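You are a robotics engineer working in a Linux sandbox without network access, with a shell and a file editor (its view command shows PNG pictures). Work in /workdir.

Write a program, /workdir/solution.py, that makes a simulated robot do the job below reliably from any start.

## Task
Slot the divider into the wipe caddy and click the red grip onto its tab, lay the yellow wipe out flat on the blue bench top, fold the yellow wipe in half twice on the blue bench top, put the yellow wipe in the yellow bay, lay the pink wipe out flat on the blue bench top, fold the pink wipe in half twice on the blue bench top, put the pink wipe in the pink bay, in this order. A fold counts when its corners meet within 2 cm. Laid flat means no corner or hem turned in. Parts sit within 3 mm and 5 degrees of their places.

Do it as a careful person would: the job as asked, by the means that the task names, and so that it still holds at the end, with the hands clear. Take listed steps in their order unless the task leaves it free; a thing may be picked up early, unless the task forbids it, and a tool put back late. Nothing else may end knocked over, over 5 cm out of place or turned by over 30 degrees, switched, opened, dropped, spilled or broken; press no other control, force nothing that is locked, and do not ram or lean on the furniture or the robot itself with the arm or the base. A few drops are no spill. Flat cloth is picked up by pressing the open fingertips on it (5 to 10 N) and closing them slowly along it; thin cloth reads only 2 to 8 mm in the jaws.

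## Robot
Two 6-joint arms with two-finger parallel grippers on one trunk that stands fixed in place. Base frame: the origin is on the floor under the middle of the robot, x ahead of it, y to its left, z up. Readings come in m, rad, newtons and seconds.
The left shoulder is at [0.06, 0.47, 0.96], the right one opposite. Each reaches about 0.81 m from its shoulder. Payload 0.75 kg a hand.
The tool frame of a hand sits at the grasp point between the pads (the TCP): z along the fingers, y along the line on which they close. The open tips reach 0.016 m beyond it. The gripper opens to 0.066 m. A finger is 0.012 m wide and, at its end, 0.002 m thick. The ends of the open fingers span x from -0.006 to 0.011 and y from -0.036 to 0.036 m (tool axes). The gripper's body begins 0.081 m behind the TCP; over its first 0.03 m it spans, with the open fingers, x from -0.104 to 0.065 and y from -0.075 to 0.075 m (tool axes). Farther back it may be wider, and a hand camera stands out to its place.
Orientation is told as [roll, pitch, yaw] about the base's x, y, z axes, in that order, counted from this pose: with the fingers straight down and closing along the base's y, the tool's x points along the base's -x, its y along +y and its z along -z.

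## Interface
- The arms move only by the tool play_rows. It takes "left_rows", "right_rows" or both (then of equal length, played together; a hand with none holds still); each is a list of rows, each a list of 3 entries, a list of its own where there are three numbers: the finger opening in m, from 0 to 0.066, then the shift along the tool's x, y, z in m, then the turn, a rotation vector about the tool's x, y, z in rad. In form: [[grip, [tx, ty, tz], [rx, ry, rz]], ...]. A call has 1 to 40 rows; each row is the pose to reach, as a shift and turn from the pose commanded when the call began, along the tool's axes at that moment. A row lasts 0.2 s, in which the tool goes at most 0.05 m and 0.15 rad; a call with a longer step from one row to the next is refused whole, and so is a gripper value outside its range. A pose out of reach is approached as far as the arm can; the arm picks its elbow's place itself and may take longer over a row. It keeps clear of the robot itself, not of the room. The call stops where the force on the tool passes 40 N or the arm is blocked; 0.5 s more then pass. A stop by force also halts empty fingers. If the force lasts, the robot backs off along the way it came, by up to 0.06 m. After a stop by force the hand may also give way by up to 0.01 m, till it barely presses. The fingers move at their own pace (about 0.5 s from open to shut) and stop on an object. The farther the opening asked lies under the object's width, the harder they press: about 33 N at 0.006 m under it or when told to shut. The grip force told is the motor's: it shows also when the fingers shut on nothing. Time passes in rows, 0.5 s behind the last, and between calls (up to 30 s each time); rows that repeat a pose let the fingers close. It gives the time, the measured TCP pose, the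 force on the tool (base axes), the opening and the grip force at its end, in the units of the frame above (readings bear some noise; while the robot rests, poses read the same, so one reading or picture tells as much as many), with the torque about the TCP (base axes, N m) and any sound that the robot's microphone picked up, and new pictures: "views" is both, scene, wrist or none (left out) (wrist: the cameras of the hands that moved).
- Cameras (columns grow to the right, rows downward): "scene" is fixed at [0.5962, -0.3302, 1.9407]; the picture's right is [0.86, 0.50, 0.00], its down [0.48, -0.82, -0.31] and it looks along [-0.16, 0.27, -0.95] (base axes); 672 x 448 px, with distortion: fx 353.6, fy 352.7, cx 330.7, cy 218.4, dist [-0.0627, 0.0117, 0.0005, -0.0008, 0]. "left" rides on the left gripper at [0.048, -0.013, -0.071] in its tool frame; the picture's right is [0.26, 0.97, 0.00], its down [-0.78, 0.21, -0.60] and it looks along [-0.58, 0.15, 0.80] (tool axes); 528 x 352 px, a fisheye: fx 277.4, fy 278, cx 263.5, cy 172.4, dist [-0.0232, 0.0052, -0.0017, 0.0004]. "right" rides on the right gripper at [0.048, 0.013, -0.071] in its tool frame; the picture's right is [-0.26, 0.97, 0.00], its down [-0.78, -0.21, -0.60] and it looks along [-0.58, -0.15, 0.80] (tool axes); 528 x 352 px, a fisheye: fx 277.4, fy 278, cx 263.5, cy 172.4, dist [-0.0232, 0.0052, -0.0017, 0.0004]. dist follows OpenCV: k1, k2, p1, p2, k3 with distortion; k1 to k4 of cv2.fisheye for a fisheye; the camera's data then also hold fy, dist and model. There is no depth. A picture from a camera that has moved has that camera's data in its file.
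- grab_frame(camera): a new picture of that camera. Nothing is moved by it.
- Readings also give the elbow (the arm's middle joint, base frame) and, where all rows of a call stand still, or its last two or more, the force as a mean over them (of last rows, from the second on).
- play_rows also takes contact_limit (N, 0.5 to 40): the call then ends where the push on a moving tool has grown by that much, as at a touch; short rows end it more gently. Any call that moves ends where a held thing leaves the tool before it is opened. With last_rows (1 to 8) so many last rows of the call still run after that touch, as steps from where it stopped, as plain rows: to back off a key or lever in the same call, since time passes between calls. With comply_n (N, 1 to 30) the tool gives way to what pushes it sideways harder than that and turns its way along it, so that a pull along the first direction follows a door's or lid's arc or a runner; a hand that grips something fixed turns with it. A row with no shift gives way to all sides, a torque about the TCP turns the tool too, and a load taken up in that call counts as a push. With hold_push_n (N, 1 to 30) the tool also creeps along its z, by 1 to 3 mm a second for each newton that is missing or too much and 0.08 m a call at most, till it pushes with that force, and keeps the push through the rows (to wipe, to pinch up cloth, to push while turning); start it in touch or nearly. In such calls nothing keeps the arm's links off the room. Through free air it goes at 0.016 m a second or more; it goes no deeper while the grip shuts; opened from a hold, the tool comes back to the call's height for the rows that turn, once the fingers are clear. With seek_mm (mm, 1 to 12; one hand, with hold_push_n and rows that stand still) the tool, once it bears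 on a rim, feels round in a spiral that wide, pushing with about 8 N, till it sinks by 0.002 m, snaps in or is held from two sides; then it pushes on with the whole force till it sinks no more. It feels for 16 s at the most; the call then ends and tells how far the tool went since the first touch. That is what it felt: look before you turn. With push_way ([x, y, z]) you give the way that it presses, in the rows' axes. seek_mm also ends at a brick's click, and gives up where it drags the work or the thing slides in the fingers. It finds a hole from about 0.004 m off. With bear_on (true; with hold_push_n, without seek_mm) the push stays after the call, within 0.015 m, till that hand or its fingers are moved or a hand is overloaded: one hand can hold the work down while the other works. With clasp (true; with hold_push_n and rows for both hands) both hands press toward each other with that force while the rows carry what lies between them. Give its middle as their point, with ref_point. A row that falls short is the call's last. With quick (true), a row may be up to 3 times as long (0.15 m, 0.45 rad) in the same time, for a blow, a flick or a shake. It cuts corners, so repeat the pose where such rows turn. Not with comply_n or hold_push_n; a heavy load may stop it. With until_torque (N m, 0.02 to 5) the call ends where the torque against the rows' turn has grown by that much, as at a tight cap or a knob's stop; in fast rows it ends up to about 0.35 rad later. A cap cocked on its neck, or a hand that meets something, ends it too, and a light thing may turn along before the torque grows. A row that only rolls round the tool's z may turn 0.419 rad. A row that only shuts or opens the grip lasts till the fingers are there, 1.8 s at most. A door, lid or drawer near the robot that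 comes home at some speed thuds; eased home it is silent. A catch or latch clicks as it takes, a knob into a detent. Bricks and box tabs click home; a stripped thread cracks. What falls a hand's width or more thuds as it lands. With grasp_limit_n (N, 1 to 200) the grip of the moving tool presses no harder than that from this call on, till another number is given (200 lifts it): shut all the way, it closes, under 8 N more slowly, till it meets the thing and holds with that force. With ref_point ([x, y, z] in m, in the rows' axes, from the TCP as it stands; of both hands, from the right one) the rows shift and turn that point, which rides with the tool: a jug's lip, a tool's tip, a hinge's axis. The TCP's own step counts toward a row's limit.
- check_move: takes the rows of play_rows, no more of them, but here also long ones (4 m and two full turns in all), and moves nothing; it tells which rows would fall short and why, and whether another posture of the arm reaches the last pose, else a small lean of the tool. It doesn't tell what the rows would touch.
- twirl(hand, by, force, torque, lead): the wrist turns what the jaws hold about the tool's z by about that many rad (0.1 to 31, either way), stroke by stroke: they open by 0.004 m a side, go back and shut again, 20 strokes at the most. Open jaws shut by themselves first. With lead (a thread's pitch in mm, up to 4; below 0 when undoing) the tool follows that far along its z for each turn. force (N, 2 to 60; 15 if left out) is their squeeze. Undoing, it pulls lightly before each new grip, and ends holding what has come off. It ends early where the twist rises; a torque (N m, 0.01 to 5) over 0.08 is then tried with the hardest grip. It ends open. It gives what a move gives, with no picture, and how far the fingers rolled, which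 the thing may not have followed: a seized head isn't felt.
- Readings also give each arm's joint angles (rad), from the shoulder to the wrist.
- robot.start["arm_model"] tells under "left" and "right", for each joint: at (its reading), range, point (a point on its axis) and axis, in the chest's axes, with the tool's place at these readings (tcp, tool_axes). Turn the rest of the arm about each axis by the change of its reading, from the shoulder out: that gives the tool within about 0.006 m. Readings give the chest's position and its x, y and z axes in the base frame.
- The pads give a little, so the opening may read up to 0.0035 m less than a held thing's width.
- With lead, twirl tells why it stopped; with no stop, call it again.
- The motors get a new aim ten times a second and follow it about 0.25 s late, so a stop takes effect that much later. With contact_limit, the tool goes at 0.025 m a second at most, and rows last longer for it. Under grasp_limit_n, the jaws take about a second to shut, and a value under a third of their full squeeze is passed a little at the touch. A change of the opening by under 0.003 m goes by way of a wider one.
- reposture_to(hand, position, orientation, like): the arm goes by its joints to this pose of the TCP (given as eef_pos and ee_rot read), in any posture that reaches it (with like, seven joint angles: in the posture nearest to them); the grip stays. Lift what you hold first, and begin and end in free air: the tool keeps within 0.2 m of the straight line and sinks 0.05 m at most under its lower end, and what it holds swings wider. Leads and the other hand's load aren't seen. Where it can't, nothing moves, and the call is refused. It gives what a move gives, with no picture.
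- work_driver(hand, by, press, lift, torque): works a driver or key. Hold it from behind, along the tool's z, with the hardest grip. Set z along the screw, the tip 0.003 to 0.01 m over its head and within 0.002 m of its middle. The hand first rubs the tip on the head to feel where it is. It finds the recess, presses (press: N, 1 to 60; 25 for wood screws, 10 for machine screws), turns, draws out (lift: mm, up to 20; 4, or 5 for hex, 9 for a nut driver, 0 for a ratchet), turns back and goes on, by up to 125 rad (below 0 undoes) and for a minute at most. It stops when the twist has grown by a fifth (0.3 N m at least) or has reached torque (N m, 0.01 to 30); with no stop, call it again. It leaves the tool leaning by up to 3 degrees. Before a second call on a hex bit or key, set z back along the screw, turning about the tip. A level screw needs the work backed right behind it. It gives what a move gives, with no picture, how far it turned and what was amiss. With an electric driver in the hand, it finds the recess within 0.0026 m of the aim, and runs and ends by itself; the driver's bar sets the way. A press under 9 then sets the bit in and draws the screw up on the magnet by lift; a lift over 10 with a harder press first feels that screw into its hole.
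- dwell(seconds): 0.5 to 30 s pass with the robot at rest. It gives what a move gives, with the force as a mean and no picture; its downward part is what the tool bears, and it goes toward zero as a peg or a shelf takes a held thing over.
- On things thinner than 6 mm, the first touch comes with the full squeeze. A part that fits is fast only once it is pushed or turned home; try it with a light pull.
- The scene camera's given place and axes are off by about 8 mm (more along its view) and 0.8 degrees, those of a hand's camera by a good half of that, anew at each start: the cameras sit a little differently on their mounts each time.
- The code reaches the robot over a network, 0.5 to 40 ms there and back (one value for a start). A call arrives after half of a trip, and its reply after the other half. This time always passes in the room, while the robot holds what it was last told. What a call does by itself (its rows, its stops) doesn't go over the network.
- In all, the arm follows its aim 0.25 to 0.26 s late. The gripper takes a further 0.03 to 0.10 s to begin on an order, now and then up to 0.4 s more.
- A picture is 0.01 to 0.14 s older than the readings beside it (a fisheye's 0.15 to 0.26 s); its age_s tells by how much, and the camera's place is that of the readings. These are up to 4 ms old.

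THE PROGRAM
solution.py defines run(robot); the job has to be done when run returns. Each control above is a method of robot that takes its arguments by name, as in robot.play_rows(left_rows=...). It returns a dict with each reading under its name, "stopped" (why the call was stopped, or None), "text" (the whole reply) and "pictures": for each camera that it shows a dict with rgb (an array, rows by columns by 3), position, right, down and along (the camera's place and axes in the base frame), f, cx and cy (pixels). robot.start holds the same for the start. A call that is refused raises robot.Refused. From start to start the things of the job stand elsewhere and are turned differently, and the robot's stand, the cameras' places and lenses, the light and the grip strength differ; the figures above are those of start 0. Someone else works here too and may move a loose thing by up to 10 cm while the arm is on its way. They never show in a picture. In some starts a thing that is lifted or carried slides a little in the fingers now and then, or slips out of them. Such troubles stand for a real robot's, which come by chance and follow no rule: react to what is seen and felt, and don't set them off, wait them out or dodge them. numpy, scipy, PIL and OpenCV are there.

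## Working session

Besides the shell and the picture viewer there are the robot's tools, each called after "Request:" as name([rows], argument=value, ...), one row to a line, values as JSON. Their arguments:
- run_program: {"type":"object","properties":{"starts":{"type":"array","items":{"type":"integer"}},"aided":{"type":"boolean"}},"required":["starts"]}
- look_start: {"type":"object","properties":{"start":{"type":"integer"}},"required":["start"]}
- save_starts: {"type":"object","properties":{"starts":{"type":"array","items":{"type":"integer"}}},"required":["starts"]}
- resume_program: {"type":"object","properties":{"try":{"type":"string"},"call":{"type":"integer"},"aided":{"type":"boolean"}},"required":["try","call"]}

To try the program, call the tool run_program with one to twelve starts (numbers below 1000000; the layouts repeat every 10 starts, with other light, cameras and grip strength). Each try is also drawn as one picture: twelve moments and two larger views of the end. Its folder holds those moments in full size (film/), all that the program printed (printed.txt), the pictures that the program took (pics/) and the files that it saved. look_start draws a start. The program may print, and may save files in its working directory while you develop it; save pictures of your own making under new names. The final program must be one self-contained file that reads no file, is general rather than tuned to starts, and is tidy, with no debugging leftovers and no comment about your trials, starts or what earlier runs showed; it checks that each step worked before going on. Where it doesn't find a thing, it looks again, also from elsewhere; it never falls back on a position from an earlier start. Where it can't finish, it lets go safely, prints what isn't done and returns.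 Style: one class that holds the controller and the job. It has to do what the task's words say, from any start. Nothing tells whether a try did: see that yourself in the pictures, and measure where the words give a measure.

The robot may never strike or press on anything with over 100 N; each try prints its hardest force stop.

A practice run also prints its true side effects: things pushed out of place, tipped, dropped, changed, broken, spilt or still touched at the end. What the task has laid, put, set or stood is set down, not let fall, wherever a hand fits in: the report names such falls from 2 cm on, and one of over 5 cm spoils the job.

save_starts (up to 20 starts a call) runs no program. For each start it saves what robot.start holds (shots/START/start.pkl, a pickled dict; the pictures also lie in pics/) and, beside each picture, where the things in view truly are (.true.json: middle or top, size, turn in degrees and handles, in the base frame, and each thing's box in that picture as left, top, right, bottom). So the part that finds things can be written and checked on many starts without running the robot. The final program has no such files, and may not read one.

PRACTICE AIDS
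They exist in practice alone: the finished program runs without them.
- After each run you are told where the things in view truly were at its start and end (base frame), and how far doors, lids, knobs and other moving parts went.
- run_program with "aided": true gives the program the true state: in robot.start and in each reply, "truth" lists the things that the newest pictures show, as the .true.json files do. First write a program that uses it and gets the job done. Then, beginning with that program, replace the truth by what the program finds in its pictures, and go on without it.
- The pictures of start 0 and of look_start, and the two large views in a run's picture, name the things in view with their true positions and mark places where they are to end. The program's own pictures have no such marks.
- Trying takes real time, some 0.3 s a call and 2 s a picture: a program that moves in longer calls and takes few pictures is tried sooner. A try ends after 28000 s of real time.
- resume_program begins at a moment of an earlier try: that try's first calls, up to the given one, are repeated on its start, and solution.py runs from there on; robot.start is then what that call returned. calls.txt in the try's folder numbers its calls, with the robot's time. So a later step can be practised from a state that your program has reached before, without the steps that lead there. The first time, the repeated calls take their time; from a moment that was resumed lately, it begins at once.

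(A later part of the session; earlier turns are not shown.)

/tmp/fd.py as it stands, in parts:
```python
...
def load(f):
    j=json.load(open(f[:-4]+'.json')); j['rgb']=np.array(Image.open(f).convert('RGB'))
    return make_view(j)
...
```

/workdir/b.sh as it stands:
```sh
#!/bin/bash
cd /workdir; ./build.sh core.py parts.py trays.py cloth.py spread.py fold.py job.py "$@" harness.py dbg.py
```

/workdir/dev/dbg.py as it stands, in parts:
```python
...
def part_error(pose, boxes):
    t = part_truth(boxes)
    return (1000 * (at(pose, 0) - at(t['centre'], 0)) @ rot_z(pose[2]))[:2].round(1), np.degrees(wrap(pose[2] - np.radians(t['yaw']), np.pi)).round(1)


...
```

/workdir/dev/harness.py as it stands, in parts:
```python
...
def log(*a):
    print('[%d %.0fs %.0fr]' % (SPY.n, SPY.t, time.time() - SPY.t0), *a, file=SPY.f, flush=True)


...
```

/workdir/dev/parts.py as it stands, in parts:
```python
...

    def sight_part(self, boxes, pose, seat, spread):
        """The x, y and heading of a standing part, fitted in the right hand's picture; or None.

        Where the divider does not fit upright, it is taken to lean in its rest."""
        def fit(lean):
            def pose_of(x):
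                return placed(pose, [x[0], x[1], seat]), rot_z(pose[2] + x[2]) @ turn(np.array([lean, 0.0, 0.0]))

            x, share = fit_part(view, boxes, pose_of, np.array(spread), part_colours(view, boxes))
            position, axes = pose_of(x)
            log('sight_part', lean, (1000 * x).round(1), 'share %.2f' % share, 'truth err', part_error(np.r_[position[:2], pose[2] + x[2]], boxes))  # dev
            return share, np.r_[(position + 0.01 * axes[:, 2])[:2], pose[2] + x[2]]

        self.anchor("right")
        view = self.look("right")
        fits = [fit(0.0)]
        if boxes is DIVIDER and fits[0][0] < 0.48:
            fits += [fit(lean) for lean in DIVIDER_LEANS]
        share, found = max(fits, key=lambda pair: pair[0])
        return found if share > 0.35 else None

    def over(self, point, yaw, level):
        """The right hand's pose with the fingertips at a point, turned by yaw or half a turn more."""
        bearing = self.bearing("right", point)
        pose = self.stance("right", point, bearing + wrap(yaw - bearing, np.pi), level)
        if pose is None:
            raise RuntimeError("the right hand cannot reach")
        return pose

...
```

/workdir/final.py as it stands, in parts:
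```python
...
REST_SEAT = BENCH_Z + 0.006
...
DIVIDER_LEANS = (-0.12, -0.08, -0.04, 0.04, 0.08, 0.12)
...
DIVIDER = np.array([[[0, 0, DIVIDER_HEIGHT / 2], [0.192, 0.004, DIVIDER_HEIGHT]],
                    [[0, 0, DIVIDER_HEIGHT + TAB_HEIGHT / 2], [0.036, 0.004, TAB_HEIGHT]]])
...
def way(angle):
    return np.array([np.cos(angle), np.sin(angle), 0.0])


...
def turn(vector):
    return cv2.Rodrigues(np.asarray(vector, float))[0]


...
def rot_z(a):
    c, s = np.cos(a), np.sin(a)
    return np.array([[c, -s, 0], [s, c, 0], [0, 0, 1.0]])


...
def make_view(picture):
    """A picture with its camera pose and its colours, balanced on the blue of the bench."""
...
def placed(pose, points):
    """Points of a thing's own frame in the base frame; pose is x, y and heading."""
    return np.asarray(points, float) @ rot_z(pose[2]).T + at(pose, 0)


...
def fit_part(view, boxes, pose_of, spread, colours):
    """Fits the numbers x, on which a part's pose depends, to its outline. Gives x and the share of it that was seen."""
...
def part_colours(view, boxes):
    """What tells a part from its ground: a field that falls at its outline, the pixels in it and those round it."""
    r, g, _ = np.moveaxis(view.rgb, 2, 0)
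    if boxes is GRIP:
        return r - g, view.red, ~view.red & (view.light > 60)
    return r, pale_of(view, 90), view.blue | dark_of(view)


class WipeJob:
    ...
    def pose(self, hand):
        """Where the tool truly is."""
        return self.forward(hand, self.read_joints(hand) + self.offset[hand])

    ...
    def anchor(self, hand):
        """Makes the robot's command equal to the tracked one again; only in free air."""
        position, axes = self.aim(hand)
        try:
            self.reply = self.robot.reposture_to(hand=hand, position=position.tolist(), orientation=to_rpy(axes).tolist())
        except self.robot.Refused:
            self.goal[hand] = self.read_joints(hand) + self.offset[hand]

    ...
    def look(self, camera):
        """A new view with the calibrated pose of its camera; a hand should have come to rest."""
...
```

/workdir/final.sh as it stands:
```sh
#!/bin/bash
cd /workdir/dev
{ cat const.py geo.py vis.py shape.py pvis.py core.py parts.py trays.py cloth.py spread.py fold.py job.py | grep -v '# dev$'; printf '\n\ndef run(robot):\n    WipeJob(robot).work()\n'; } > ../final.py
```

Request:
run_program(starts=[39,49,40,47,59,56,52,58], aided=true)

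```text
start 39: the program ran to its end; ended at 238 s after 138 calls; force stops 0; side effects: none; picture: runs/117_start39/film.png
truly, at the start (base frame, m): divider middle [0.584, -0.412, 0.779], turned 16.0 degrees; red grip middle [0.348, -0.039, 0.751], turned 154.0 degrees; yellow wipe middle [0.336, 0.404, 0.762], its own corners [[0.318, 0.52, 0.745], [0.332, 0.418, 0.745], [0.422, 0.281, 0.741], [0.253, 0.417, 0.742]], 29% lying open; blue bench top top [0.51, 0.05, 0.74], turned -90.0 degrees; yellow bay top [0.355, -0.25, 0.744], turned -90.0 degrees; pink wipe middle [0.567, 0.41, 0.758], its own corners [[0.59, 0.487, 0.741], [0.525, 0.414, 0.741], [0.534, 0.272, 0.744], [0.682, 0.458, 0.741]], 32% lying open; pink bay top [0.555, -0.25, 0.744], turned -90.0 degrees; white wash tray middle [0.353, 0.472, 0.752], turned -75.0 degrees; divider rest middle [0.584, -0.412, 0.752], turned 16.0 degrees; black wash tray middle [0.643, 0.042, 0.752], turned 163.0 degrees
truly, at the end (base frame, m): divider middle [0.455, -0.251, 0.777], turned 90.0 degrees; red grip middle [0.455, -0.251, 0.807], turned -90.0 degrees; yellow wipe middle [0.336, 0.404, 0.762], its own corners [[0.318, 0.52, 0.745], [0.332, 0.418, 0.745], [0.422, 0.281, 0.741], [0.253, 0.417, 0.742]], 29% lying open; blue bench top top [0.51, 0.05, 0.74], turned -90.0 degrees; yellow bay top [0.355, -0.25, 0.744], turned -90.0 degrees; pink wipe middle [0.567, 0.41, 0.758], its own corners [[0.59, 0.487, 0.741], [0.525, 0.414, 0.741], [0.534, 0.272, 0.744], [0.682, 0.458, 0.741]], 32% lying open; pink bay top [0.555, -0.25, 0.744], turned -90.0 degrees; white wash tray middle [0.353, 0.472, 0.752], turned -75.0 degrees

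start 49: the program ran to its end; ended at 239 s after 138 calls; force stops 0; side effects: none; picture: runs/117_start49/film.png
truly, at the start (base frame, m): divider middle [0.584, -0.412, 0.779], turned 16.0 degrees; red grip middle [0.348, -0.039, 0.751], turned 154.0 degrees; yellow wipe middle [0.336, 0.404, 0.762], its own corners [[0.318, 0.52, 0.745], [0.332, 0.418, 0.745], [0.422, 0.281, 0.741], [0.254, 0.417, 0.742]], 29% lying open; blue bench top top [0.51, 0.05, 0.74], turned -90.0 degrees; yellow bay top [0.355, -0.25, 0.744], turned -90.0 degrees; pink wipe middle [0.567, 0.41, 0.758], its own corners [[0.59, 0.487, 0.741], [0.525, 0.414, 0.741], [0.534, 0.271, 0.744], [0.683, 0.458, 0.741]], 32% lying open; pink bay top [0.555, -0.25, 0.744], turned -90.0 degrees; wipe caddy middle [0.455, -0.25, 0.76], turned -90.0 degrees; white wash tray middle [0.353, 0.472, 0.752], turned -75.0 degrees; black wash tray middle [0.643, 0.042, 0.752], turned 163.0 degrees
truly, at the end (base frame, m): divider middle [0.455, -0.25, 0.777], turned 90.0 degrees; red grip middle [0.455, -0.25, 0.807], turned -90.0 degrees; yellow wipe middle [0.336, 0.404, 0.762], its own corners [[0.318, 0.52, 0.745], [0.332, 0.418, 0.745], [0.422, 0.281, 0.741], [0.254, 0.417, 0.742]], 29% lying open; blue bench top top [0.51, 0.05, 0.74], turned -90.0 degrees; yellow bay top [0.355, -0.25, 0.744], turned -90.0 degrees; pink wipe middle [0.568, 0.411, 0.757], its own corners [[0.59, 0.487, 0.741], [0.525, 0.414, 0.741], [0.553, 0.267, 0.741], [0.683, 0.458, 0.741]], 31% lying open; pink bay top [0.555, -0.25, 0.744], turned -90.0 degrees; white wash tray middle [0.353, 0.472, 0.752], turned -75.0 degrees

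start 40: the program ran to its end; ended at 181 s after 97 calls; force stops 0; side effects: none; picture: runs/117_start40/film.png
truly, at the start (base frame, m): divider middle [0.617, -0.428, 0.779], turned -16.0 degrees; red grip middle [0.433, -0.501, 0.751], turned -13.0 degrees; yellow wipe middle [0.337, 0.4, 0.765], its own corners [[0.321, 0.513, 0.741], [0.325, 0.408, 0.745], [0.435, 0.328, 0.754], [0.25, 0.416, 0.775]], 28% lying open; blue bench top top [0.51, 0.05, 0.74], turned -90.0 degrees; yellow bay top [0.355, -0.25, 0.744], turned -90.0 degrees; pink wipe middle [0.569, 0.405, 0.762], its own corners [[0.605, 0.476, 0.745], [0.536, 0.431, 0.745], [0.515, 0.291, 0.777], [0.682, 0.417, 0.745]], 27% lying open; pink bay top [0.555, -0.25, 0.744], turned -90.0 degrees; white wash tray middle [0.346, 0.354, 0.752], turned -92.0 degrees; black wash tray middle [0.596, 0.422, 0.752], turned -85.0 degrees; divider rest middle [0.617, -0.428, 0.752], turned -16.0 degrees
truly, at the end (base frame, m): divider middle [0.456, -0.249, 0.777], turned 90.0 degrees; red grip middle [0.456, -0.249, 0.807], turned 90.0 degrees; yellow wipe middle [0.338, 0.419, 0.763], its own corners [[0.318, 0.509, 0.741], [0.326, 0.428, 0.745], [0.434, 0.346, 0.753], [0.249, 0.431, 0.776]], 29% lying open; blue bench top top [0.51, 0.05, 0.74], turned -90.0 degrees; yellow bay top [0.355, -0.25, 0.744], turned -90.0 degrees; pink wipe middle [0.569, 0.405, 0.762], its own corners [[0.605, 0.476, 0.745], [0.536, 0.431, 0.745], [0.515, 0.291, 0.777], [0.682, 0.417, 0.745]], 27% lying open; pink bay top [0.555, -0.25, 0.744], turned -90.0 degrees; white wash tray middle [0.345, 0.374, 0.752], turned -92.0 degrees

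start 47: the program ran to its end; ended at 183 s after 101 calls; force stops 0; side effects: none; picture: runs/117_start47/film.png
truly, at the start (base frame, m): divider middle [0.628, -0.429, 0.779], turned 9.0 degrees; red grip middle [0.444, -0.522, 0.751], turned 74.0 degrees; yellow wipe middle [0.341, 0.409, 0.764], its own corners [[0.316, 0.518, 0.745], [0.33, 0.421, 0.745], [0.439, 0.32, 0.774], [0.283, 0.446, 0.745]], 21% lying open; blue bench top top [0.51, 0.05, 0.74], turned -90.0 degrees; yellow bay top [0.355, -0.25, 0.744], turned -90.0 degrees; pink wipe middle [0.558, 0.413, 0.764], its own corners [[0.588, 0.489, 0.741], [0.534, 0.406, 0.741], [0.537, 0.286, 0.741], [0.667, 0.435, 0.759]], 24% lying open; pink bay top [0.555, -0.25, 0.744], turned -90.0 degrees; white wash tray middle [0.35, 0.426, 0.752], turned -85.0 degrees; divider rest middle [0.628, -0.429, 0.752], turned 9.0 degrees
truly, at the end (base frame, m): divider middle [0.455, -0.25, 0.777], turned 90.0 degrees; red grip middle [0.455, -0.25, 0.807], turned 90.0 degrees; yellow wipe middle [0.341, 0.409, 0.764], its own corners [[0.316, 0.518, 0.745], [0.33, 0.421, 0.745], [0.439, 0.32, 0.774], [0.283, 0.446, 0.745]], 21% lying open; blue bench top top [0.51, 0.05, 0.74], turned -90.0 degrees; yellow bay top [0.355, -0.25, 0.744], turned -90.0 degrees; pink wipe middle [0.559, 0.4, 0.759], its own corners [[0.596, 0.477, 0.741], [0.527, 0.406, 0.741], [0.544, 0.262, 0.741], [0.671, 0.409, 0.752]], 27% lying open; pink bay top [0.555, -0.25, 0.744], turned -90.0 degrees; white wash tray middle [0.35, 0.426, 0.752], turned -85.0 degrees

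start 59: the program ran to its end; ended at 243 s after 144 calls; force stops 0; side effects: none; picture: runs/117_start59/film.png
truly, at the start (base frame, m): divider middle [0.584, -0.412, 0.779], turned 16.0 degrees; red grip middle [0.348, -0.039, 0.751], turned 154.0 degrees; yellow wipe middle [0.336, 0.404, 0.762], its own corners [[0.318, 0.52, 0.745], [0.332, 0.418, 0.745], [0.422, 0.281, 0.741], [0.254, 0.417, 0.742]], 29% lying open; blue bench top top [0.51, 0.05, 0.74], turned -90.0 degrees; yellow bay top [0.355, -0.25, 0.744], turned -90.0 degrees; pink wipe middle [0.567, 0.41, 0.758], its own corners [[0.59, 0.487, 0.741], [0.525, 0.414, 0.741], [0.534, 0.271, 0.744], [0.683, 0.458, 0.741]], 32% lying open; pink bay top [0.555, -0.25, 0.744], turned -90.0 degrees; white wash tray middle [0.353, 0.472, 0.752], turned -75.0 degrees; divider rest middle [0.584, -0.412, 0.752], turned 16.0 degrees; black wash tray middle [0.643, 0.042, 0.752], turned 163.0 degrees
truly, at the end (base frame, m): divider middle [0.455, -0.25, 0.777], turned 90.0 degrees; red grip middle [0.455, -0.25, 0.807], turned -90.0 degrees; yellow wipe middle [0.336, 0.404, 0.762], its own corners [[0.318, 0.52, 0.745], [0.332, 0.418, 0.745], [0.422, 0.281, 0.741], [0.254, 0.417, 0.742]], 29% lying open; blue bench top top [0.51, 0.05, 0.74], turned -90.0 degrees; yellow bay top [0.355, -0.25, 0.744], turned -90.0 degrees; pink wipe middle [0.567, 0.41, 0.758], its own corners [[0.59, 0.487, 0.741], [0.525, 0.414, 0.741], [0.534, 0.271, 0.744], [0.683, 0.458, 0.741]], 32% lying open; pink bay top [0.555, -0.25, 0.744], turned -90.0 degrees; white wash tray middle [0.353, 0.472, 0.752], turned -75.0 degrees

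start 56: the program ran to its end; ended at 201 s after 117 calls; force stops 0; side effects: none; picture: runs/117_start56/film.png
truly, at the start (base frame, m): divider middle [0.428, -0.441, 0.779], turned -30.0 degrees; red grip middle [0.26, -0.413, 0.751], turned -92.0 degrees; yellow wipe middle [0.336, 0.403, 0.764], its own corners [[0.323, 0.524, 0.745], [0.344, 0.419, 0.745], [0.432, 0.318, 0.746], [0.263, 0.423, 0.755]], 25% lying open; blue bench top top [0.51, 0.05, 0.74], turned -90.0 degrees; yellow bay top [0.355, -0.25, 0.744], turned -90.0 degrees; pink wipe middle [0.574, 0.422, 0.766], its own corners [[0.593, 0.491, 0.741], [0.552, 0.42, 0.745], [0.512, 0.312, 0.745], [0.688, 0.445, 0.741]], 27% lying open; pink bay top [0.555, -0.25, 0.744], turned -90.0 degrees; white wash tray middle [0.351, 0.427, 0.752], turned -88.0 degrees; black wash tray middle [0.58, 0.304, 0.752], turned -91.0 degrees; wipe caddy middle [0.455, -0.25, 0.76], turned -90.0 degrees
truly, at the end (base frame, m): divider middle [0.455, -0.249, 0.777], turned 90.0 degrees; red grip middle [0.455, -0.249, 0.807], turned -90.0 degrees; yellow wipe middle [0.336, 0.403, 0.764], its own corners [[0.323, 0.524, 0.745], [0.344, 0.419, 0.745], [0.432, 0.318, 0.746], [0.263, 0.423, 0.755]], 25% lying open; blue bench top top [0.51, 0.05, 0.74], turned -90.0 degrees; yellow bay top [0.355, -0.25, 0.744], turned -90.0 degrees; pink wipe middle [0.575, 0.425, 0.765], its own corners [[0.595, 0.492, 0.741], [0.553, 0.422, 0.745], [0.516, 0.314, 0.745], [0.691, 0.448, 0.741]], 27% lying open; pink bay top [0.555, -0.25, 0.744], turned -90.0 degrees; white wash tray middle [0.351, 0.427, 0.752], turned -88.0 degrees; divider rest middle [0.427, -0.441, 0.752], turned -30.0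 degrees

start 52: the program ran to its end; ended at 196 s after 105 calls; force stops 0; side effects: none; picture: runs/117_start52/film.png
truly, at the start (base frame, m): divider middle [0.445, -0.375, 0.779], turned -23.0 degrees; red grip middle [0.424, -0.472, 0.751], turned 1.0 degrees; yellow wipe middle [0.394, 0.458, 0.766], its own corners [[0.377, 0.579, 0.747], [0.381, 0.465, 0.745], [0.498, 0.38, 0.771], [0.34, 0.498, 0.751]], 19% lying open; blue bench top top [0.56, 0.1, 0.74], turned -90.0 degrees; yellow bay top [0.405, -0.2, 0.744], turned -90.0 degrees; pink wipe middle [0.617, 0.46, 0.758], its own corners [[0.64, 0.537, 0.741], [0.575, 0.464, 0.741], [0.584, 0.321, 0.744], [0.733, 0.508, 0.741]], 32% lying open; pink bay top [0.605, -0.2, 0.744], turned -90.0 degrees; white wash tray middle [0.399, 0.481, 0.752], turned -102.0 degrees; black wash tray middle [0.465, 0.099, 0.752], turned -10.0 degrees; wipe caddy middle [0.505, -0.2, 0.76], turned -90.0 degrees; divider rest middle [0.445, -0.375, 0.752], turned -23.0 degrees
truly, at the end (base frame, m): divider middle [0.505, -0.199, 0.777], turned 90.0 degrees; red grip middle [0.505, -0.199, 0.807], turned 90.0 degrees; yellow wipe middle [0.394, 0.458, 0.766], its own corners [[0.377, 0.579, 0.747], [0.381, 0.465, 0.745], [0.498, 0.38, 0.771], [0.34, 0.498, 0.751]], 19% lying open; blue bench top top [0.56, 0.1, 0.74], turned -90.0 degrees; yellow bay top [0.405, -0.2, 0.744], turned -90.0 degrees; pink wipe middle [0.617, 0.46, 0.758], its own corners [[0.64, 0.537, 0.741], [0.575, 0.464, 0.741], [0.584, 0.321, 0.744], [0.733, 0.508, 0.741]], 32% lying open; pink bay top [0.605, -0.2, 0.744], turned -90.0 degrees; white wash tray middle [0.399, 0.481, 0.752], turned -102.0 degrees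; divider rest middle [0.443, -0.376, 0.752], turned -22.0 degrees

start 58: the program ran to its end; ended at 231 s after 104 calls; force stops 0; side effects: none; picture: runs/117_start58/film.png
truly, at the start (base frame, m): divider middle [0.674, -0.324, 0.779], turned -20.0 degrees; red grip middle [0.362, -0.406, 0.751], turned -18.0 degrees; yellow wipe middle [0.387, 0.505, 0.762], its own corners [[0.373, 0.626, 0.745], [0.381, 0.518, 0.745], [0.481, 0.39, 0.743], [0.325, 0.536, 0.745]], 27% lying open; blue bench top top [0.56, 0.15, 0.74], turned -90.0 degrees; yellow bay top [0.405, -0.15, 0.744], turned -90.0 degrees; pink wipe middle [0.625, 0.506, 0.765], its own corners [[0.65, 0.594, 0.741], [0.575, 0.525, 0.746], [0.552, 0.425, 0.745], [0.667, 0.499, 0.745]], 24% lying open; pink bay top [0.605, -0.15, 0.744], turned -90.0 degrees; white wash tray middle [0.4, 0.545, 0.752], turned -90.0 degrees; black wash tray middle [0.637, 0.432, 0.752], turned -96.0 degrees
truly, at the end (base frame, m): divider middle [0.662, -0.369, 0.745], turned -19.0 degrees; red grip middle [0.362, -0.406, 0.751], turned -18.0 degrees; yellow wipe middle [0.387, 0.505, 0.762], its own corners [[0.373, 0.626, 0.745], [0.381, 0.518, 0.745], [0.481, 0.39, 0.743], [0.325, 0.536, 0.745]], 27% lying open; blue bench top top [0.56, 0.15, 0.74], turned -90.0 degrees; yellow bay top [0.405, -0.15, 0.744], turned -90.0 degrees; pink wipe middle [0.625, 0.506, 0.765], its own corners [[0.65, 0.594, 0.741], [0.575, 0.525, 0.746], [0.552, 0.425, 0.745], [0.667, 0.499, 0.745]], 24% lying open; pink bay top [0.605, -0.15, 0.744], turned -90.0 degrees; white wash tray middle [0.4, 0.545, 0.752], turned -90.0 degrees; wipe caddy middle [0.505, -0.15, 0.76], turned -90.0 degrees
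NOT DONE the divider is not in its slots
```

```bash
cd /workdir; cp solution.py bak/devbuild_117.py; cp final.py solution.py; for r in runs/117_start*; do echo $r; cat $r/log.txt | grep -E "search|home |NOT DONE|Traceback|Error" | cut -c1-150; done
```

```text
runs/117_start39
[45 90s 100r] home -7.283456975015756e-05
[68 129s 142r] home -0.0002736887865756321
runs/117_start40
[45 91s 95r] home 0.0011359475054574242
[77 144s 152r] home 0.0008648472859290601
runs/117_start47
[45 89s 97r] home 0.0008893649260487413
[68 125s 136r] home 0.0010562171199091086
runs/117_start49
[45 89s 91r] home -0.00013482968570210918
[68 128s 130r] home -0.0003811064439868117
runs/117_start52
[29 62s 63r] search 0 [ 0.4356 -0.3664 -0.4049]
[48 92s 96r] home 0.0003109477811670258
[55 105s 109r] search 0 [ 0.4272 -0.4702  3.1316]
[74 137s 143r] home 0.00012323559755433866
runs/117_start56
[29 62s 65r] search 0 [ 0.4164 -0.433  -0.5233]
[48 95s 101r] home 0.0015649636007500911
[55 105s 110r] search 0 [ 0.259  -0.4141  1.5306]
[67 126s 129r] search 1 [ 0.3092 -0.4026  1.5125]
[86 155s 162r] home 1.3864120892326248e-05
runs/117_start58
[29 62s 66r] search 0 [ 0.6423 -0.3113 -0.3683]
[48 94s 103r] home 0.017961690046975898
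[65 150s 161r] search 1 None
[70 160s 171r] search 2 [ 0.6419 -0.3453 -0.3218]
[78 176s 188r] search 3 None
[83 188s 197r] search 4 [ 0.6345 -0.3467 -0.3488]
[91 204s 213r] search 5 None
[96 215s 223r] search 6 [ 0.6419 -0.3429 -0.3488]
[104 231s 237r] search 7 None
[104 231s 237r] NOT DONE the divider is not in its slots
runs/117_start59
[29 61s 66r] search 0 [ 0.5618 -0.4204  0.2838]
[48 92s 97r] home 0.00016594487930043922
[55 102s 106r] search 0 [ 0.3458 -0.039   2.5686]
[74 132s 139r] home -6.248925183305332e-05
```

```bash
cd /workdir; cat runs/117_start58/log.txt | cut -c1-200 | sed -n 1,40p | grep -v "sight_part -\|sight_part 0.[01][0-9]"; grep -E "above|worked|home|sight_part" runs/112_start14/log.txt | head -18 | cut -c1-170; ls runs/117_start58/pics runs/117_start58/dbg | tr '\n' ' '; sed -n 44,52p runs/117_start58/calls.txt; grep -n "def show" -A14 dev/dbg.py dev/harness.py | cut -c1-220; python3 - <<'E'
import pickle
p=pickle.load(open('/workdir/runs/117_start58/plays.pkl','rb'))
print(type(p),len(p)); print(p[-1] if isinstance(p,list) else list(p)[:5])
E
```

```text
[26 56s 60r] fit_caddy 182 182 [-0.   0.  -2.4]
[29 62s 66r] search 0 [ 0.6423 -0.3113 -0.3683]
[32 68s 74r] sight_part 0.0 [29.9  2.3 27.2] share 0.45 truth err (array([-4.2,  2.9]), np.float64(0.5))
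[35 72s 77r] sight_part 0.0 [ 0.5 -3.6  4. ] share 0.41 truth err (array([-13.9,   2.3]), np.float64(0.7))
[38 77s 82r] taken 0.0029
[42 82s 89r] fit_caddy 90 90 [-0.6  1.8  3.6]
[43 82s 90r] above [0.504, -0.143, 0.825] 90.0 4 [0.786, 0.864] tool err [-1.5 -1.6 -7.8] 0.0029
[45 91s 98r] worked 0.0031
[48 94s 103r] home 0.017961690046975898
[52 108s 118r] worked 0.0074
[54 117s 127r] worked 0.0054
[56 126s 136r] worked 0.0197
[58 134s 147r] worked 0.0195
[59 136s 149r] TEXT ['right hand out of reach, approached as far as the arm can: row 1 (row 1: the arm is stretched; short by 0.0 m and 0.052 rad)']
[62 142s 155r] fit_caddy 182 182 [-0.1  0.2 -1.7]
[65 150s 161r] search 1 None
[67 156s 166r] fit_caddy 182 182 [-0.1  0.3 -1.7]
[70 160s 171r] search 2 [ 0.6419 -0.3453 -0.3218]
[73 165s 175r] sight_part 0.0 [ -5.8   2.2 -13.8] share 0.29 truth err (array([-32.6,  17.9]), np.float64(-0.2))
[75 170s 180r] fit_caddy 182 182 [-0.1  0.3 -1.8]
[78 176s 188r] search 3 None
[80 182s 192r] fit_caddy 182 182 [-0.1  0.3 -1.7]
[29 64s 115r] sight_part [-10.9   0.5   3.5] share 0.57 truth err (array([-6.5, -0.9]), np.float64(-0.6))
[32 68s 124r] sight_part [-0.3  0.2  0.8] share 0.57 truth err (array([-6.7, -0.8]), np.float64(-0.6))
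[40 77s 145r] above [0.406, -0.3, 0.836] 90.0 0 [0.803, 0.87] tool err [ 0.5  0.6 -0.9] 0.0029
[42 86s 162r] worked 0.0027
[45 89s 169r] home 0.017524194891277767
[49 101s 198r] worked 0.0099
[51 110s 214r] worked 0.0096
[53 119s 231r] worked 0.0087
[55 127s 248r] worked 0.0081
[62 138s 266r] sight_part [ -5.5   0.3 -25. ] share 0.58 truth err (array([-7.7, -1.3]), np.float64(-0.4))
[65 143s 275r] sight_part [0.1 0.4 0.4] share 0.59 truth err (array([-7.5, -0.8]), np.float64(-0.4))
[73 151s 293r] above [0.405, -0.303, 0.836] 90.0 0 [0.803, 0.869] tool err [-0.8 -1.4 -1. ] 0.0029
[75 160s 308r] worked -0.0014
[78 163s 315r] home -0.0004309644672739754
[85 174s 334r] sight_part [-0.6  0.8 -7.1] share 0.94 truth err (array([-3.7,  5.8]), np.float64(-0.6))
[88 178s 342r] sight_part [ 0.5  0.2 -6.3] share 0.82 truth err (array([-3.2,  5.9]), np.float64(-0.9))
[97 195s 375r] above [0.408, -0.3, 0.842] -90.0 0 [0.831, 0.853] tool err [ 0.9 -0.3 -0.4] 0.0173
[99 204s 393r] worked 0.0008
runs/117_start58/dbg: 004_scene.pkl 006_right.pkl 008_right.pkl 010_right.pkl 012_right.pkl 014_right.pkl 017_left.pkl 019_left.pkl 021_left.pkl 023_left.pkl 025_scene.pkl 026_scene.pkl 029_right.pkl 032_right.pkl 035_right.pkl 042_right.pkl 043_right.pkl 062_scene.pkl 065_right.pkl 067_scene.pkl 070_right.pkl 073_right.pkl 075_scene.pkl 078_right.pkl 080_scene.pkl 083_right.pkl 086_right.pkl 088_scene.pkl 091_right.pkl 093_scene.pkl 096_right.pkl 099_right.pkl 101_scene.pkl 104_right.pkl  runs/117_start58/pics: 000_left.json 000_left.png 000_right.json 000_right.png 000_scene.json 000_scene.png 005_scene.json 005_scene.png 008_right.json 008_right.png 010_right.json 010_right.png 013_right.json 013_right.png 015_right.json 015_right.png 018_right.json 018_right.png 023_left.json 023_left.png 025_left.json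 025_left.png 028_left.json 028_left.png 030_left.json 030_left.png 033_scene.json 033_scene.png 034_scene.json 034_scene.png 037_right.json 037_right.png 042_right.json 042_right.png 045_right.json 045_right.png 054_right.json 054_right.png 055_right.json 055_right.png 081_scene.json 081_scene.png 084_right.json 084_right.png 087_scene.json 087_scene.png 090_right.json 090_right.png 094_right.json 094_right.png 096_scene.json 096_scene.png 099_right.json 099_right.png 102_scene.json 102_scene.png 105_right.json 105_right.png 109_right.json 109_right.png 111_scene.json 111_scene.png 114_right.json 114_right.png 117_scene.json 117_scene.png 120_right.json 120_right.png 123_right.json 123_right.png 126_scene.json 126_scene.png 129_right.json 129_right.png 44 83.3 s play_rows
45 90.9 s play_rows
46 92.2 s play_rows
47 93.6 s play_rows
48 94.3 s play_rows
49 95.3 s play_rows
50 99.2 s play_rows
51 100.5 s play_rows
52 108.0 s play_rows
dev/dbg.py:38:def show(job, boxes, name):
dev/dbg.py-39-    job.look('right'); t = part_truth(boxes)
dev/dbg.py-40-    p, R = job.pose('right')
dev/dbg.py-41-    log(name, t['centre'], t['yaw'], t['tilt'], t['foot_top_z'], 'tool err', (1000 * (p - job.target('right')[0])).round(1), job.opening('right'))
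dev/dbg.py-42-
dev/dbg.py-43-
dev/dbg.py-44-P = dict(depth=0.014, ridge=14.0, side=False, aside=0.03, arc=(((0.135, 0.10), (0.085, 0.068)), ((0.044, 0.04), (0.012, 0.02))), off=((0.02, 0.008), (0.025, 0.07)))
dev/dbg.py-45-
dev/dbg.py-46-
dev/dbg.py-47-def begin(job):
dev/dbg.py-48-    if job.caddy is None:
dev/dbg.py-49-        for h in HANDS: job.anchor(h)
dev/dbg.py-50-        log('steady', job.calibrate()); checkpoint(job, 'calibrated')
dev/dbg.py-51-
dev/dbg.py-52-
<class 'tuple'> 9
[3, 'left', array([ 0.40035258, -0.32188776,  1.91748188, -0.00203203,  1.53300335,
        0.00242917]), array([ 0.40152245, -0.33498602,  1.91798946,  0.        ,  1.53358921,
        0.00252245]), array([ 3.98522446e-01, -3.10986016e-01,  1.91998946e+00,  0.00000000e+00,
        1.53258921e+00, -1.47755433e-03])]
```

View /workdir/runs/117_start58/film.png

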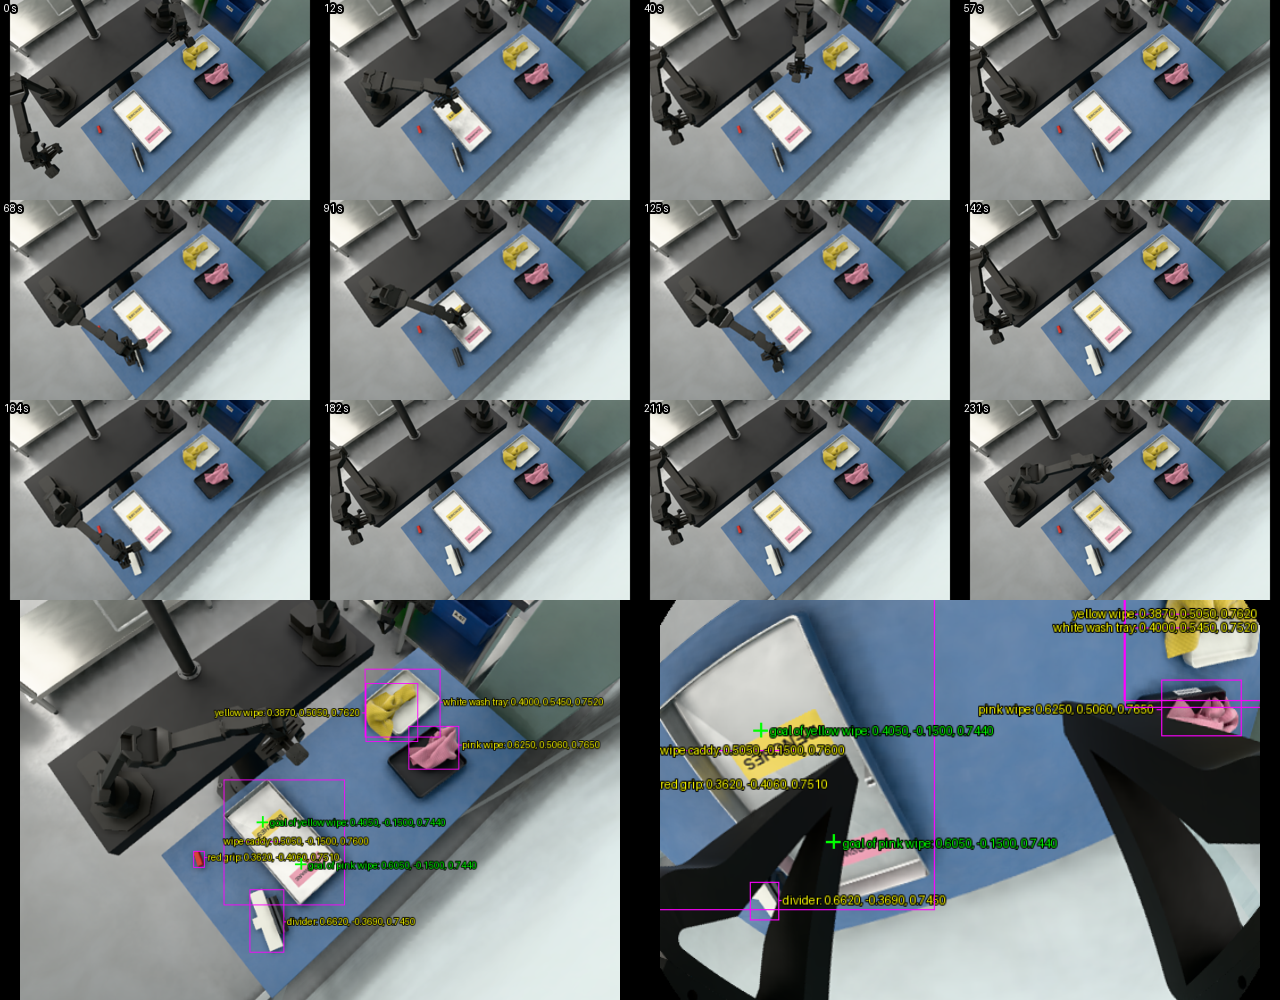

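```bash
cd /workdir; grep "sight_part" runs/117_start58/log.txt | head -14 | cut -c1-150; grep -n "dbg/" -B6 -A6 dev/harness.py | head -50; cat > /tmp/sp.py <<'E'
import sys, json, glob, os, re, pickle; sys.path[:0]=['/workdir']
import numpy as np
from final import *
d=pickle.load(open('/workdir/runs/117_start58/dbg/032_right.pkl','rb'))
print(type(d), d.keys() if isinstance(d,dict) else (len(d),[type(x) for x in d]) if isinstance(d,tuple) else vars(d).keys())
E
python3 /tmp/sp.py
```

```text
[32 68s 74r] sight_part 0.0 [29.9  2.3 27.2] share 0.45 truth err (array([-4.2,  2.9]), np.float64(0.5))
[32 68s 74r] sight_part -0.12 [ 32.9   2.5 107.2] share 0.19 truth err (array([-0.9,  3.1]), np.float64(5.0))
[32 68s 74r] sight_part -0.08 [27.5  5.3 35.6] share 0.39 truth err (array([-6.4,  6. ]), np.float64(0.9))
[32 68s 74r] sight_part -0.04 [-0.2  3.8 61.9] share 0.24 truth err (array([-34.1,   6.3]), np.float64(2.4))
[32 68s 74r] sight_part 0.04 [25.3  4.7 40.4] share 0.36 truth err (array([-8.7,  5.5]), np.float64(1.2))
[32 68s 74r] sight_part 0.08 [19.5  5.8 28.2] share 0.47 truth err (array([-14.5,   6.6]), np.float64(0.5))
[32 68s 74r] sight_part 0.12 [16.2  6.5 12.3] share 0.32 truth err (array([-17.8,   7.2]), np.float64(-0.4))
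[35 72s 77r] sight_part 0.0 [ 0.5 -3.6  4. ] share 0.41 truth err (array([-13.9,   2.3]), np.float64(0.7))
[35 72s 78r] sight_part -0.12 [ 0.  -5.7  3.5] share 0.34 truth err (array([-14.5,   0.1]), np.float64(0.7))
[35 72s 78r] sight_part -0.08 [ 0.1 -4.  -0.5] share 0.32 truth err (array([-14.4,   1.8]), np.float64(0.5))
[35 72s 78r] sight_part -0.04 [ 0.2 -4.8 13. ] share 0.33 truth err (array([-14.2,   1.2]), np.float64(1.3))
[35 72s 78r] sight_part 0.04 [ 0.2 -1.5  1.2] share 0.18 truth err (array([-14.3,   4.3]), np.float64(0.6))
[35 72s 78r] sight_part 0.08 [  0.2  -1.3 -52.5] share 0.13 truth err (array([-14.5,   3.7]), np.float64(-2.5))
[35 72s 78r] sight_part 0.12 [  0.    0.4 -62.3] share 0.12 truth err (array([-14.8,   5.3]), np.float64(-3.1))
47-    open('/workdir/cks.txt', 'a').write('%s/ck_%d.pkl %s\n' % (os.getcwd(), SPY.n, mark_of(job.reply)))
48-    log('CHECKPOINT', name)
49-
50-
51-def keep(name, thing):
52-    os.makedirs('dbg', exist_ok=True)
53:    pickle.dump(thing, open('dbg/%03d_%s.pkl' % (SPY.n, name), 'wb'))
54-
55-
56-def start_job(robot, cls):
57-    global SPY
58-    SPY = Spy(robot)
59-    if 'arm_model' in robot.start and robot.start['time'] < 0.01:
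<class 'dict'> dict_keys(['lens', 'place', 'axes', 'truth', 'caddy', 'bench', 'pose', 'opening'])
```

```bash
cd /workdir; cat > /tmp/sp.py <<'E'
import sys, json, glob, os, re, pickle; sys.path[:0]=['/workdir']
import numpy as np
from multiprocessing import Pool
from final import *
def load(f):
    d=pickle.load(open(f,'rb')); v=make_view(d['lens']); v.place,v.axes=d['place'],d['axes']
    t=[x for x in d['truth'] if x.get('name')=='divider'][0]
    return v,np.r_[t['centre'][:2],np.radians(t['yaw'])]
spread=np.array([0.02,0.02,0.2])
def case(f):
    v,t=load(f); col=part_colours(v,DIVIDER)
    def fit(pose,lean):
        def pose_of(x): return placed(pose,[x[0],x[1],REST_SEAT]), rot_z(pose[2]+x[2])@turn(np.array([lean,0.,0.]))
        x,share=fit_part(v,DIVIDER,pose_of,spread,col); p,a=pose_of(x)
        return share,np.r_[(p+0.01*a[:,2])[:2],pose[2]+x[2]]
    first=lambda p:p[0]
    def A(p):
        b=fit(p,0.)
        return b if b[0]>=0.48 else max([b]+[fit(p,l) for l in DIVIDER_LEANS],key=first)
    def B(p):
        b=fit(p,0.)
        for leans in ((0.,),DIVIDER_LEANS):
            if b[0]<0.48: b=max([b]+[fit(b[1],l) for l in leans],key=first)
        return b
    def C(p):
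        b=fit(p,0.)
        for tries in ([(s,0.) for s in (-0.02,0.,0.02)],[(0.,l) for l in DIVIDER_LEANS]):
            if b[0]<0.5: b=max([b]+[fit(b[1]+s*way(b[1][2]),l) for s,l in tries],key=first)
        return b
    ref=C(t); out={}
    for n,F in (('A',A),('B',B),('C',C)):
        out[n]=[]
        for s,w,a in ((-0.035,0.003,-0.03),(-0.025,-0.006,0.03),(0.012,0.005,0.),(0.025,0.006,0.04),(0.035,-0.003,0.)):
            sh,p=F(ref[1]+s*way(t[2])+w*way(t[2]+np.pi/2)+[0,0,a])
            out[n].append((round(1000*(p-ref[1])[:2]@way(t[2])[:2]) if sh>0.35 else None))
    return f.split('/')[3]+'/'+f[-13:-10],round(ref[0],2),out
fs=[]
for d in sorted(glob.glob('/workdir/runs/11[567]_start*')):
    L=[l for l in open(d+'/log.txt') if 'sight_part 0.0 ' in l]
    if L: fs.append(d+'/dbg/%03d_right.pkl'%int(L[0][1:].split()[0]))
fs.append('/workdir/runs/115_start31/dbg/062_right.pkl')
with Pool(4) as P:
    for r in P.imap(case,fs): print(*r)
E
OMP_NUM_THREADS=1 timeout 200 python3 /tmp/sp.py
```

```text
multiprocessing.pool.RemoteTraceback: 
"""
Traceback (most recent call last):
  File "/tmp/sp.py", line 11, in case
    v,t=load(f); col=part_colours(v,DIVIDER)
        ~~~~^^^
  File "/tmp/sp.py", line 7, in load
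    t=[x for x in d['truth'] if x.get('name')=='divider'][0]
                                ^^^^^
AttributeError: 'str' object has no attribute 'get'
"""

The above exception was the direct cause of the following exception:

Traceback (most recent call last):
  File "/tmp/sp.py", line 43, in <module>
    for r in P.imap(case,fs): print(*r)
             ~~~~~~^^^^^^^^^
AttributeError: 'str' object has no attribute 'get'
```

```bash
cd /workdir; sed -i "s/t=\[x for x in d\['truth'\] if x.get('name')=='divider'\]\[0\]/t=d['truth']['divider']/" /tmp/sp.py; OMP_NUM_THREADS=1 timeout 200 python3 /tmp/sp.py 2>&1 | tail -30
```

```text
115_start30/029 0.53 {'A': [0, 0, 0, 2, 20], 'B': [0, 0, 0, 0, 0], 'C': [0, 0, 0, 0, 0]}
115_start31/029 0.56 {'A': [-18, 0, 0, 0, 10], 'B': [0, 0, 0, 0, 0], 'C': [0, 0, 0, 0, 0]}
115_start34/029 0.58 {'A': [-25, -4, 0, 0, 2], 'B': [-9, -3, 0, 0, 0], 'C': [0, 0, 0, 0, 0]}
115_start37/029 0.52 {'A': [-9, 0, 0, 0, 22], 'B': [0, 0, 0, 0, 0], 'C': [0, 0, 0, 0, 0]}
116_start32/029 0.57 {'A': [-42, 0, 0, 3, 21], 'B': [0, 0, 0, 0, -2], 'C': [0, 0, 0, 0, 0]}
116_start35/029 0.58 {'A': [-35, 0, 0, 0, 35], 'B': [0, 0, 0, 0, 0], 'C': [0, 0, 0, 0, 0]}
116_start41/029 0.58 {'A': [-10, 0, 0, 0, 2], 'B': [0, 0, 0, 0, 0], 'C': [0, 0, 0, 0, 0]}
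116_start43/029 0.56 {'A': [-23, 0, 0, 0, 1], 'B': [0, 0, 0, 0, 0], 'C': [0, 0, 0, 0, 0]}
116_start44/029 0.57 {'A': [-23, -14, 0, 0, 18], 'B': [-18, 0, 0, 0, 0], 'C': [0, 0, 0, 0, 0]}
116_start46/029 0.56 {'A': [-12, 0, 0, 0, 20], 'B': [0, 0, 0, 0, 0], 'C': [0, 0, 0, 0, 0]}
116_start48/029 0.58 {'A': [-35, 0, 0, 5, 22], 'B': [0, 0, 0, 0, 0], 'C': [0, 0, 0, 0, 0]}
117_start39/029 0.57 {'A': [-17, 0, 0, 0, 3], 'B': [0, 0, 0, 0, 0], 'C': [0, 0, 0, 0, 0]}
117_start40/029 0.53 {'A': [0, 0, 0, 0, 20], 'B': [0, 0, 0, 0, 0], 'C': [0, 0, 0, 0, 0]}
117_start47/029 0.53 {'A': [-35, 0, 0, 2, 35], 'B': [0, 0, 0, 0, 0], 'C': [0, 0, 0, 0, 0]}
117_start49/029 0.57 {'A': [-3, 0, 0, 0, 1], 'B': [0, 0, 0, 0, 0], 'C': [0, 0, 0, 0, 0]}
117_start52/032 0.56 {'A': [0, 0, 0, 10, 23], 'B': [0, 0, 0, 0, 0], 'C': [0, 0, 0, 0, 0]}
117_start56/032 0.55 {'A': [-1, 0, 0, 3, 20], 'B': [0, 0, 0, 0, 2], 'C': [0, 0, 0, 0, 0]}
117_start58/032 0.57 {'A': [-11, 0, 0, 8, 14], 'B': [0, 0, 0, 0, 9], 'C': [0, 0, 0, 0, 0]}
117_start59/032 0.56 {'A': [-20, 0, 0, 0, 19], 'B': [0, 0, 0, 0, 0], 'C': [0, 0, 0, 0, 0]}
115_start31/062 0.76 {'A': [-6, -1, 0, 0, 11], 'B': [0, 0, 0, 0, 0], 'C': [0, 0, 0, 0, 0]}
```

```bash
cd /workdir; python3 - <<'E'
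p='dev/parts.py'; s=open(p).read()
a=s.index('    def sight_part'); b=s.index('    def over(')
s=s[:a]+'''    def sight_part(self, boxes, pose, seat, spread):
        """The x, y and heading of a standing part, fitted in the right hand's picture; or None.

        A divider that fits badly is tried farther along, and then leaning in its rest."""
        def fit(guess, lean):
            def pose_of(x):
                return placed(guess, [x[0], x[1], seat]), rot_z(guess[2] + x[2]) @ turn([lean, 0.0, 0.0])

            x, share = fit_part(view, boxes, pose_of, np.array(spread), colours)
            position, axes = pose_of(x)
            log('sight_part', lean, (1000 * x).round(1), 'share %.2f' % share, 'truth err', part_error(np.r_[position[:2], guess[2] + x[2]], boxes))  # dev
            return share, np.r_[(position + 0.01 * axes[:, 2])[:2], guess[2] + x[2]]

        self.anchor("right")
        view = self.look("right")
        colours = part_colours(view, boxes)
        share, found = fit(pose, 0.0)
        for shifts, leans in (((-spread[0], 0.0, spread[0]), (0.0,)), ((0.0,), DIVIDER_LEANS)):
            if boxes is DIVIDER and share < 0.5:
                fits = [fit(found + shift * way(found[2]), lean) for shift, lean in product(shifts, leans)]
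                share, found = max([(share, found)] + fits, key=lambda pair: pair[0])
        return found if share > 0.35 else None

'''+s[b:]
open(p,'w').write(s)
E
sed -i 's/if start >= 50:/if start in (58, 68):/' cmd.txt; ./final.sh; cp final.py bak/final_118.py; ./b.sh; python3 -c "import ast;ast.parse(open('solution.py').read())"
```

```text
(no output)
```

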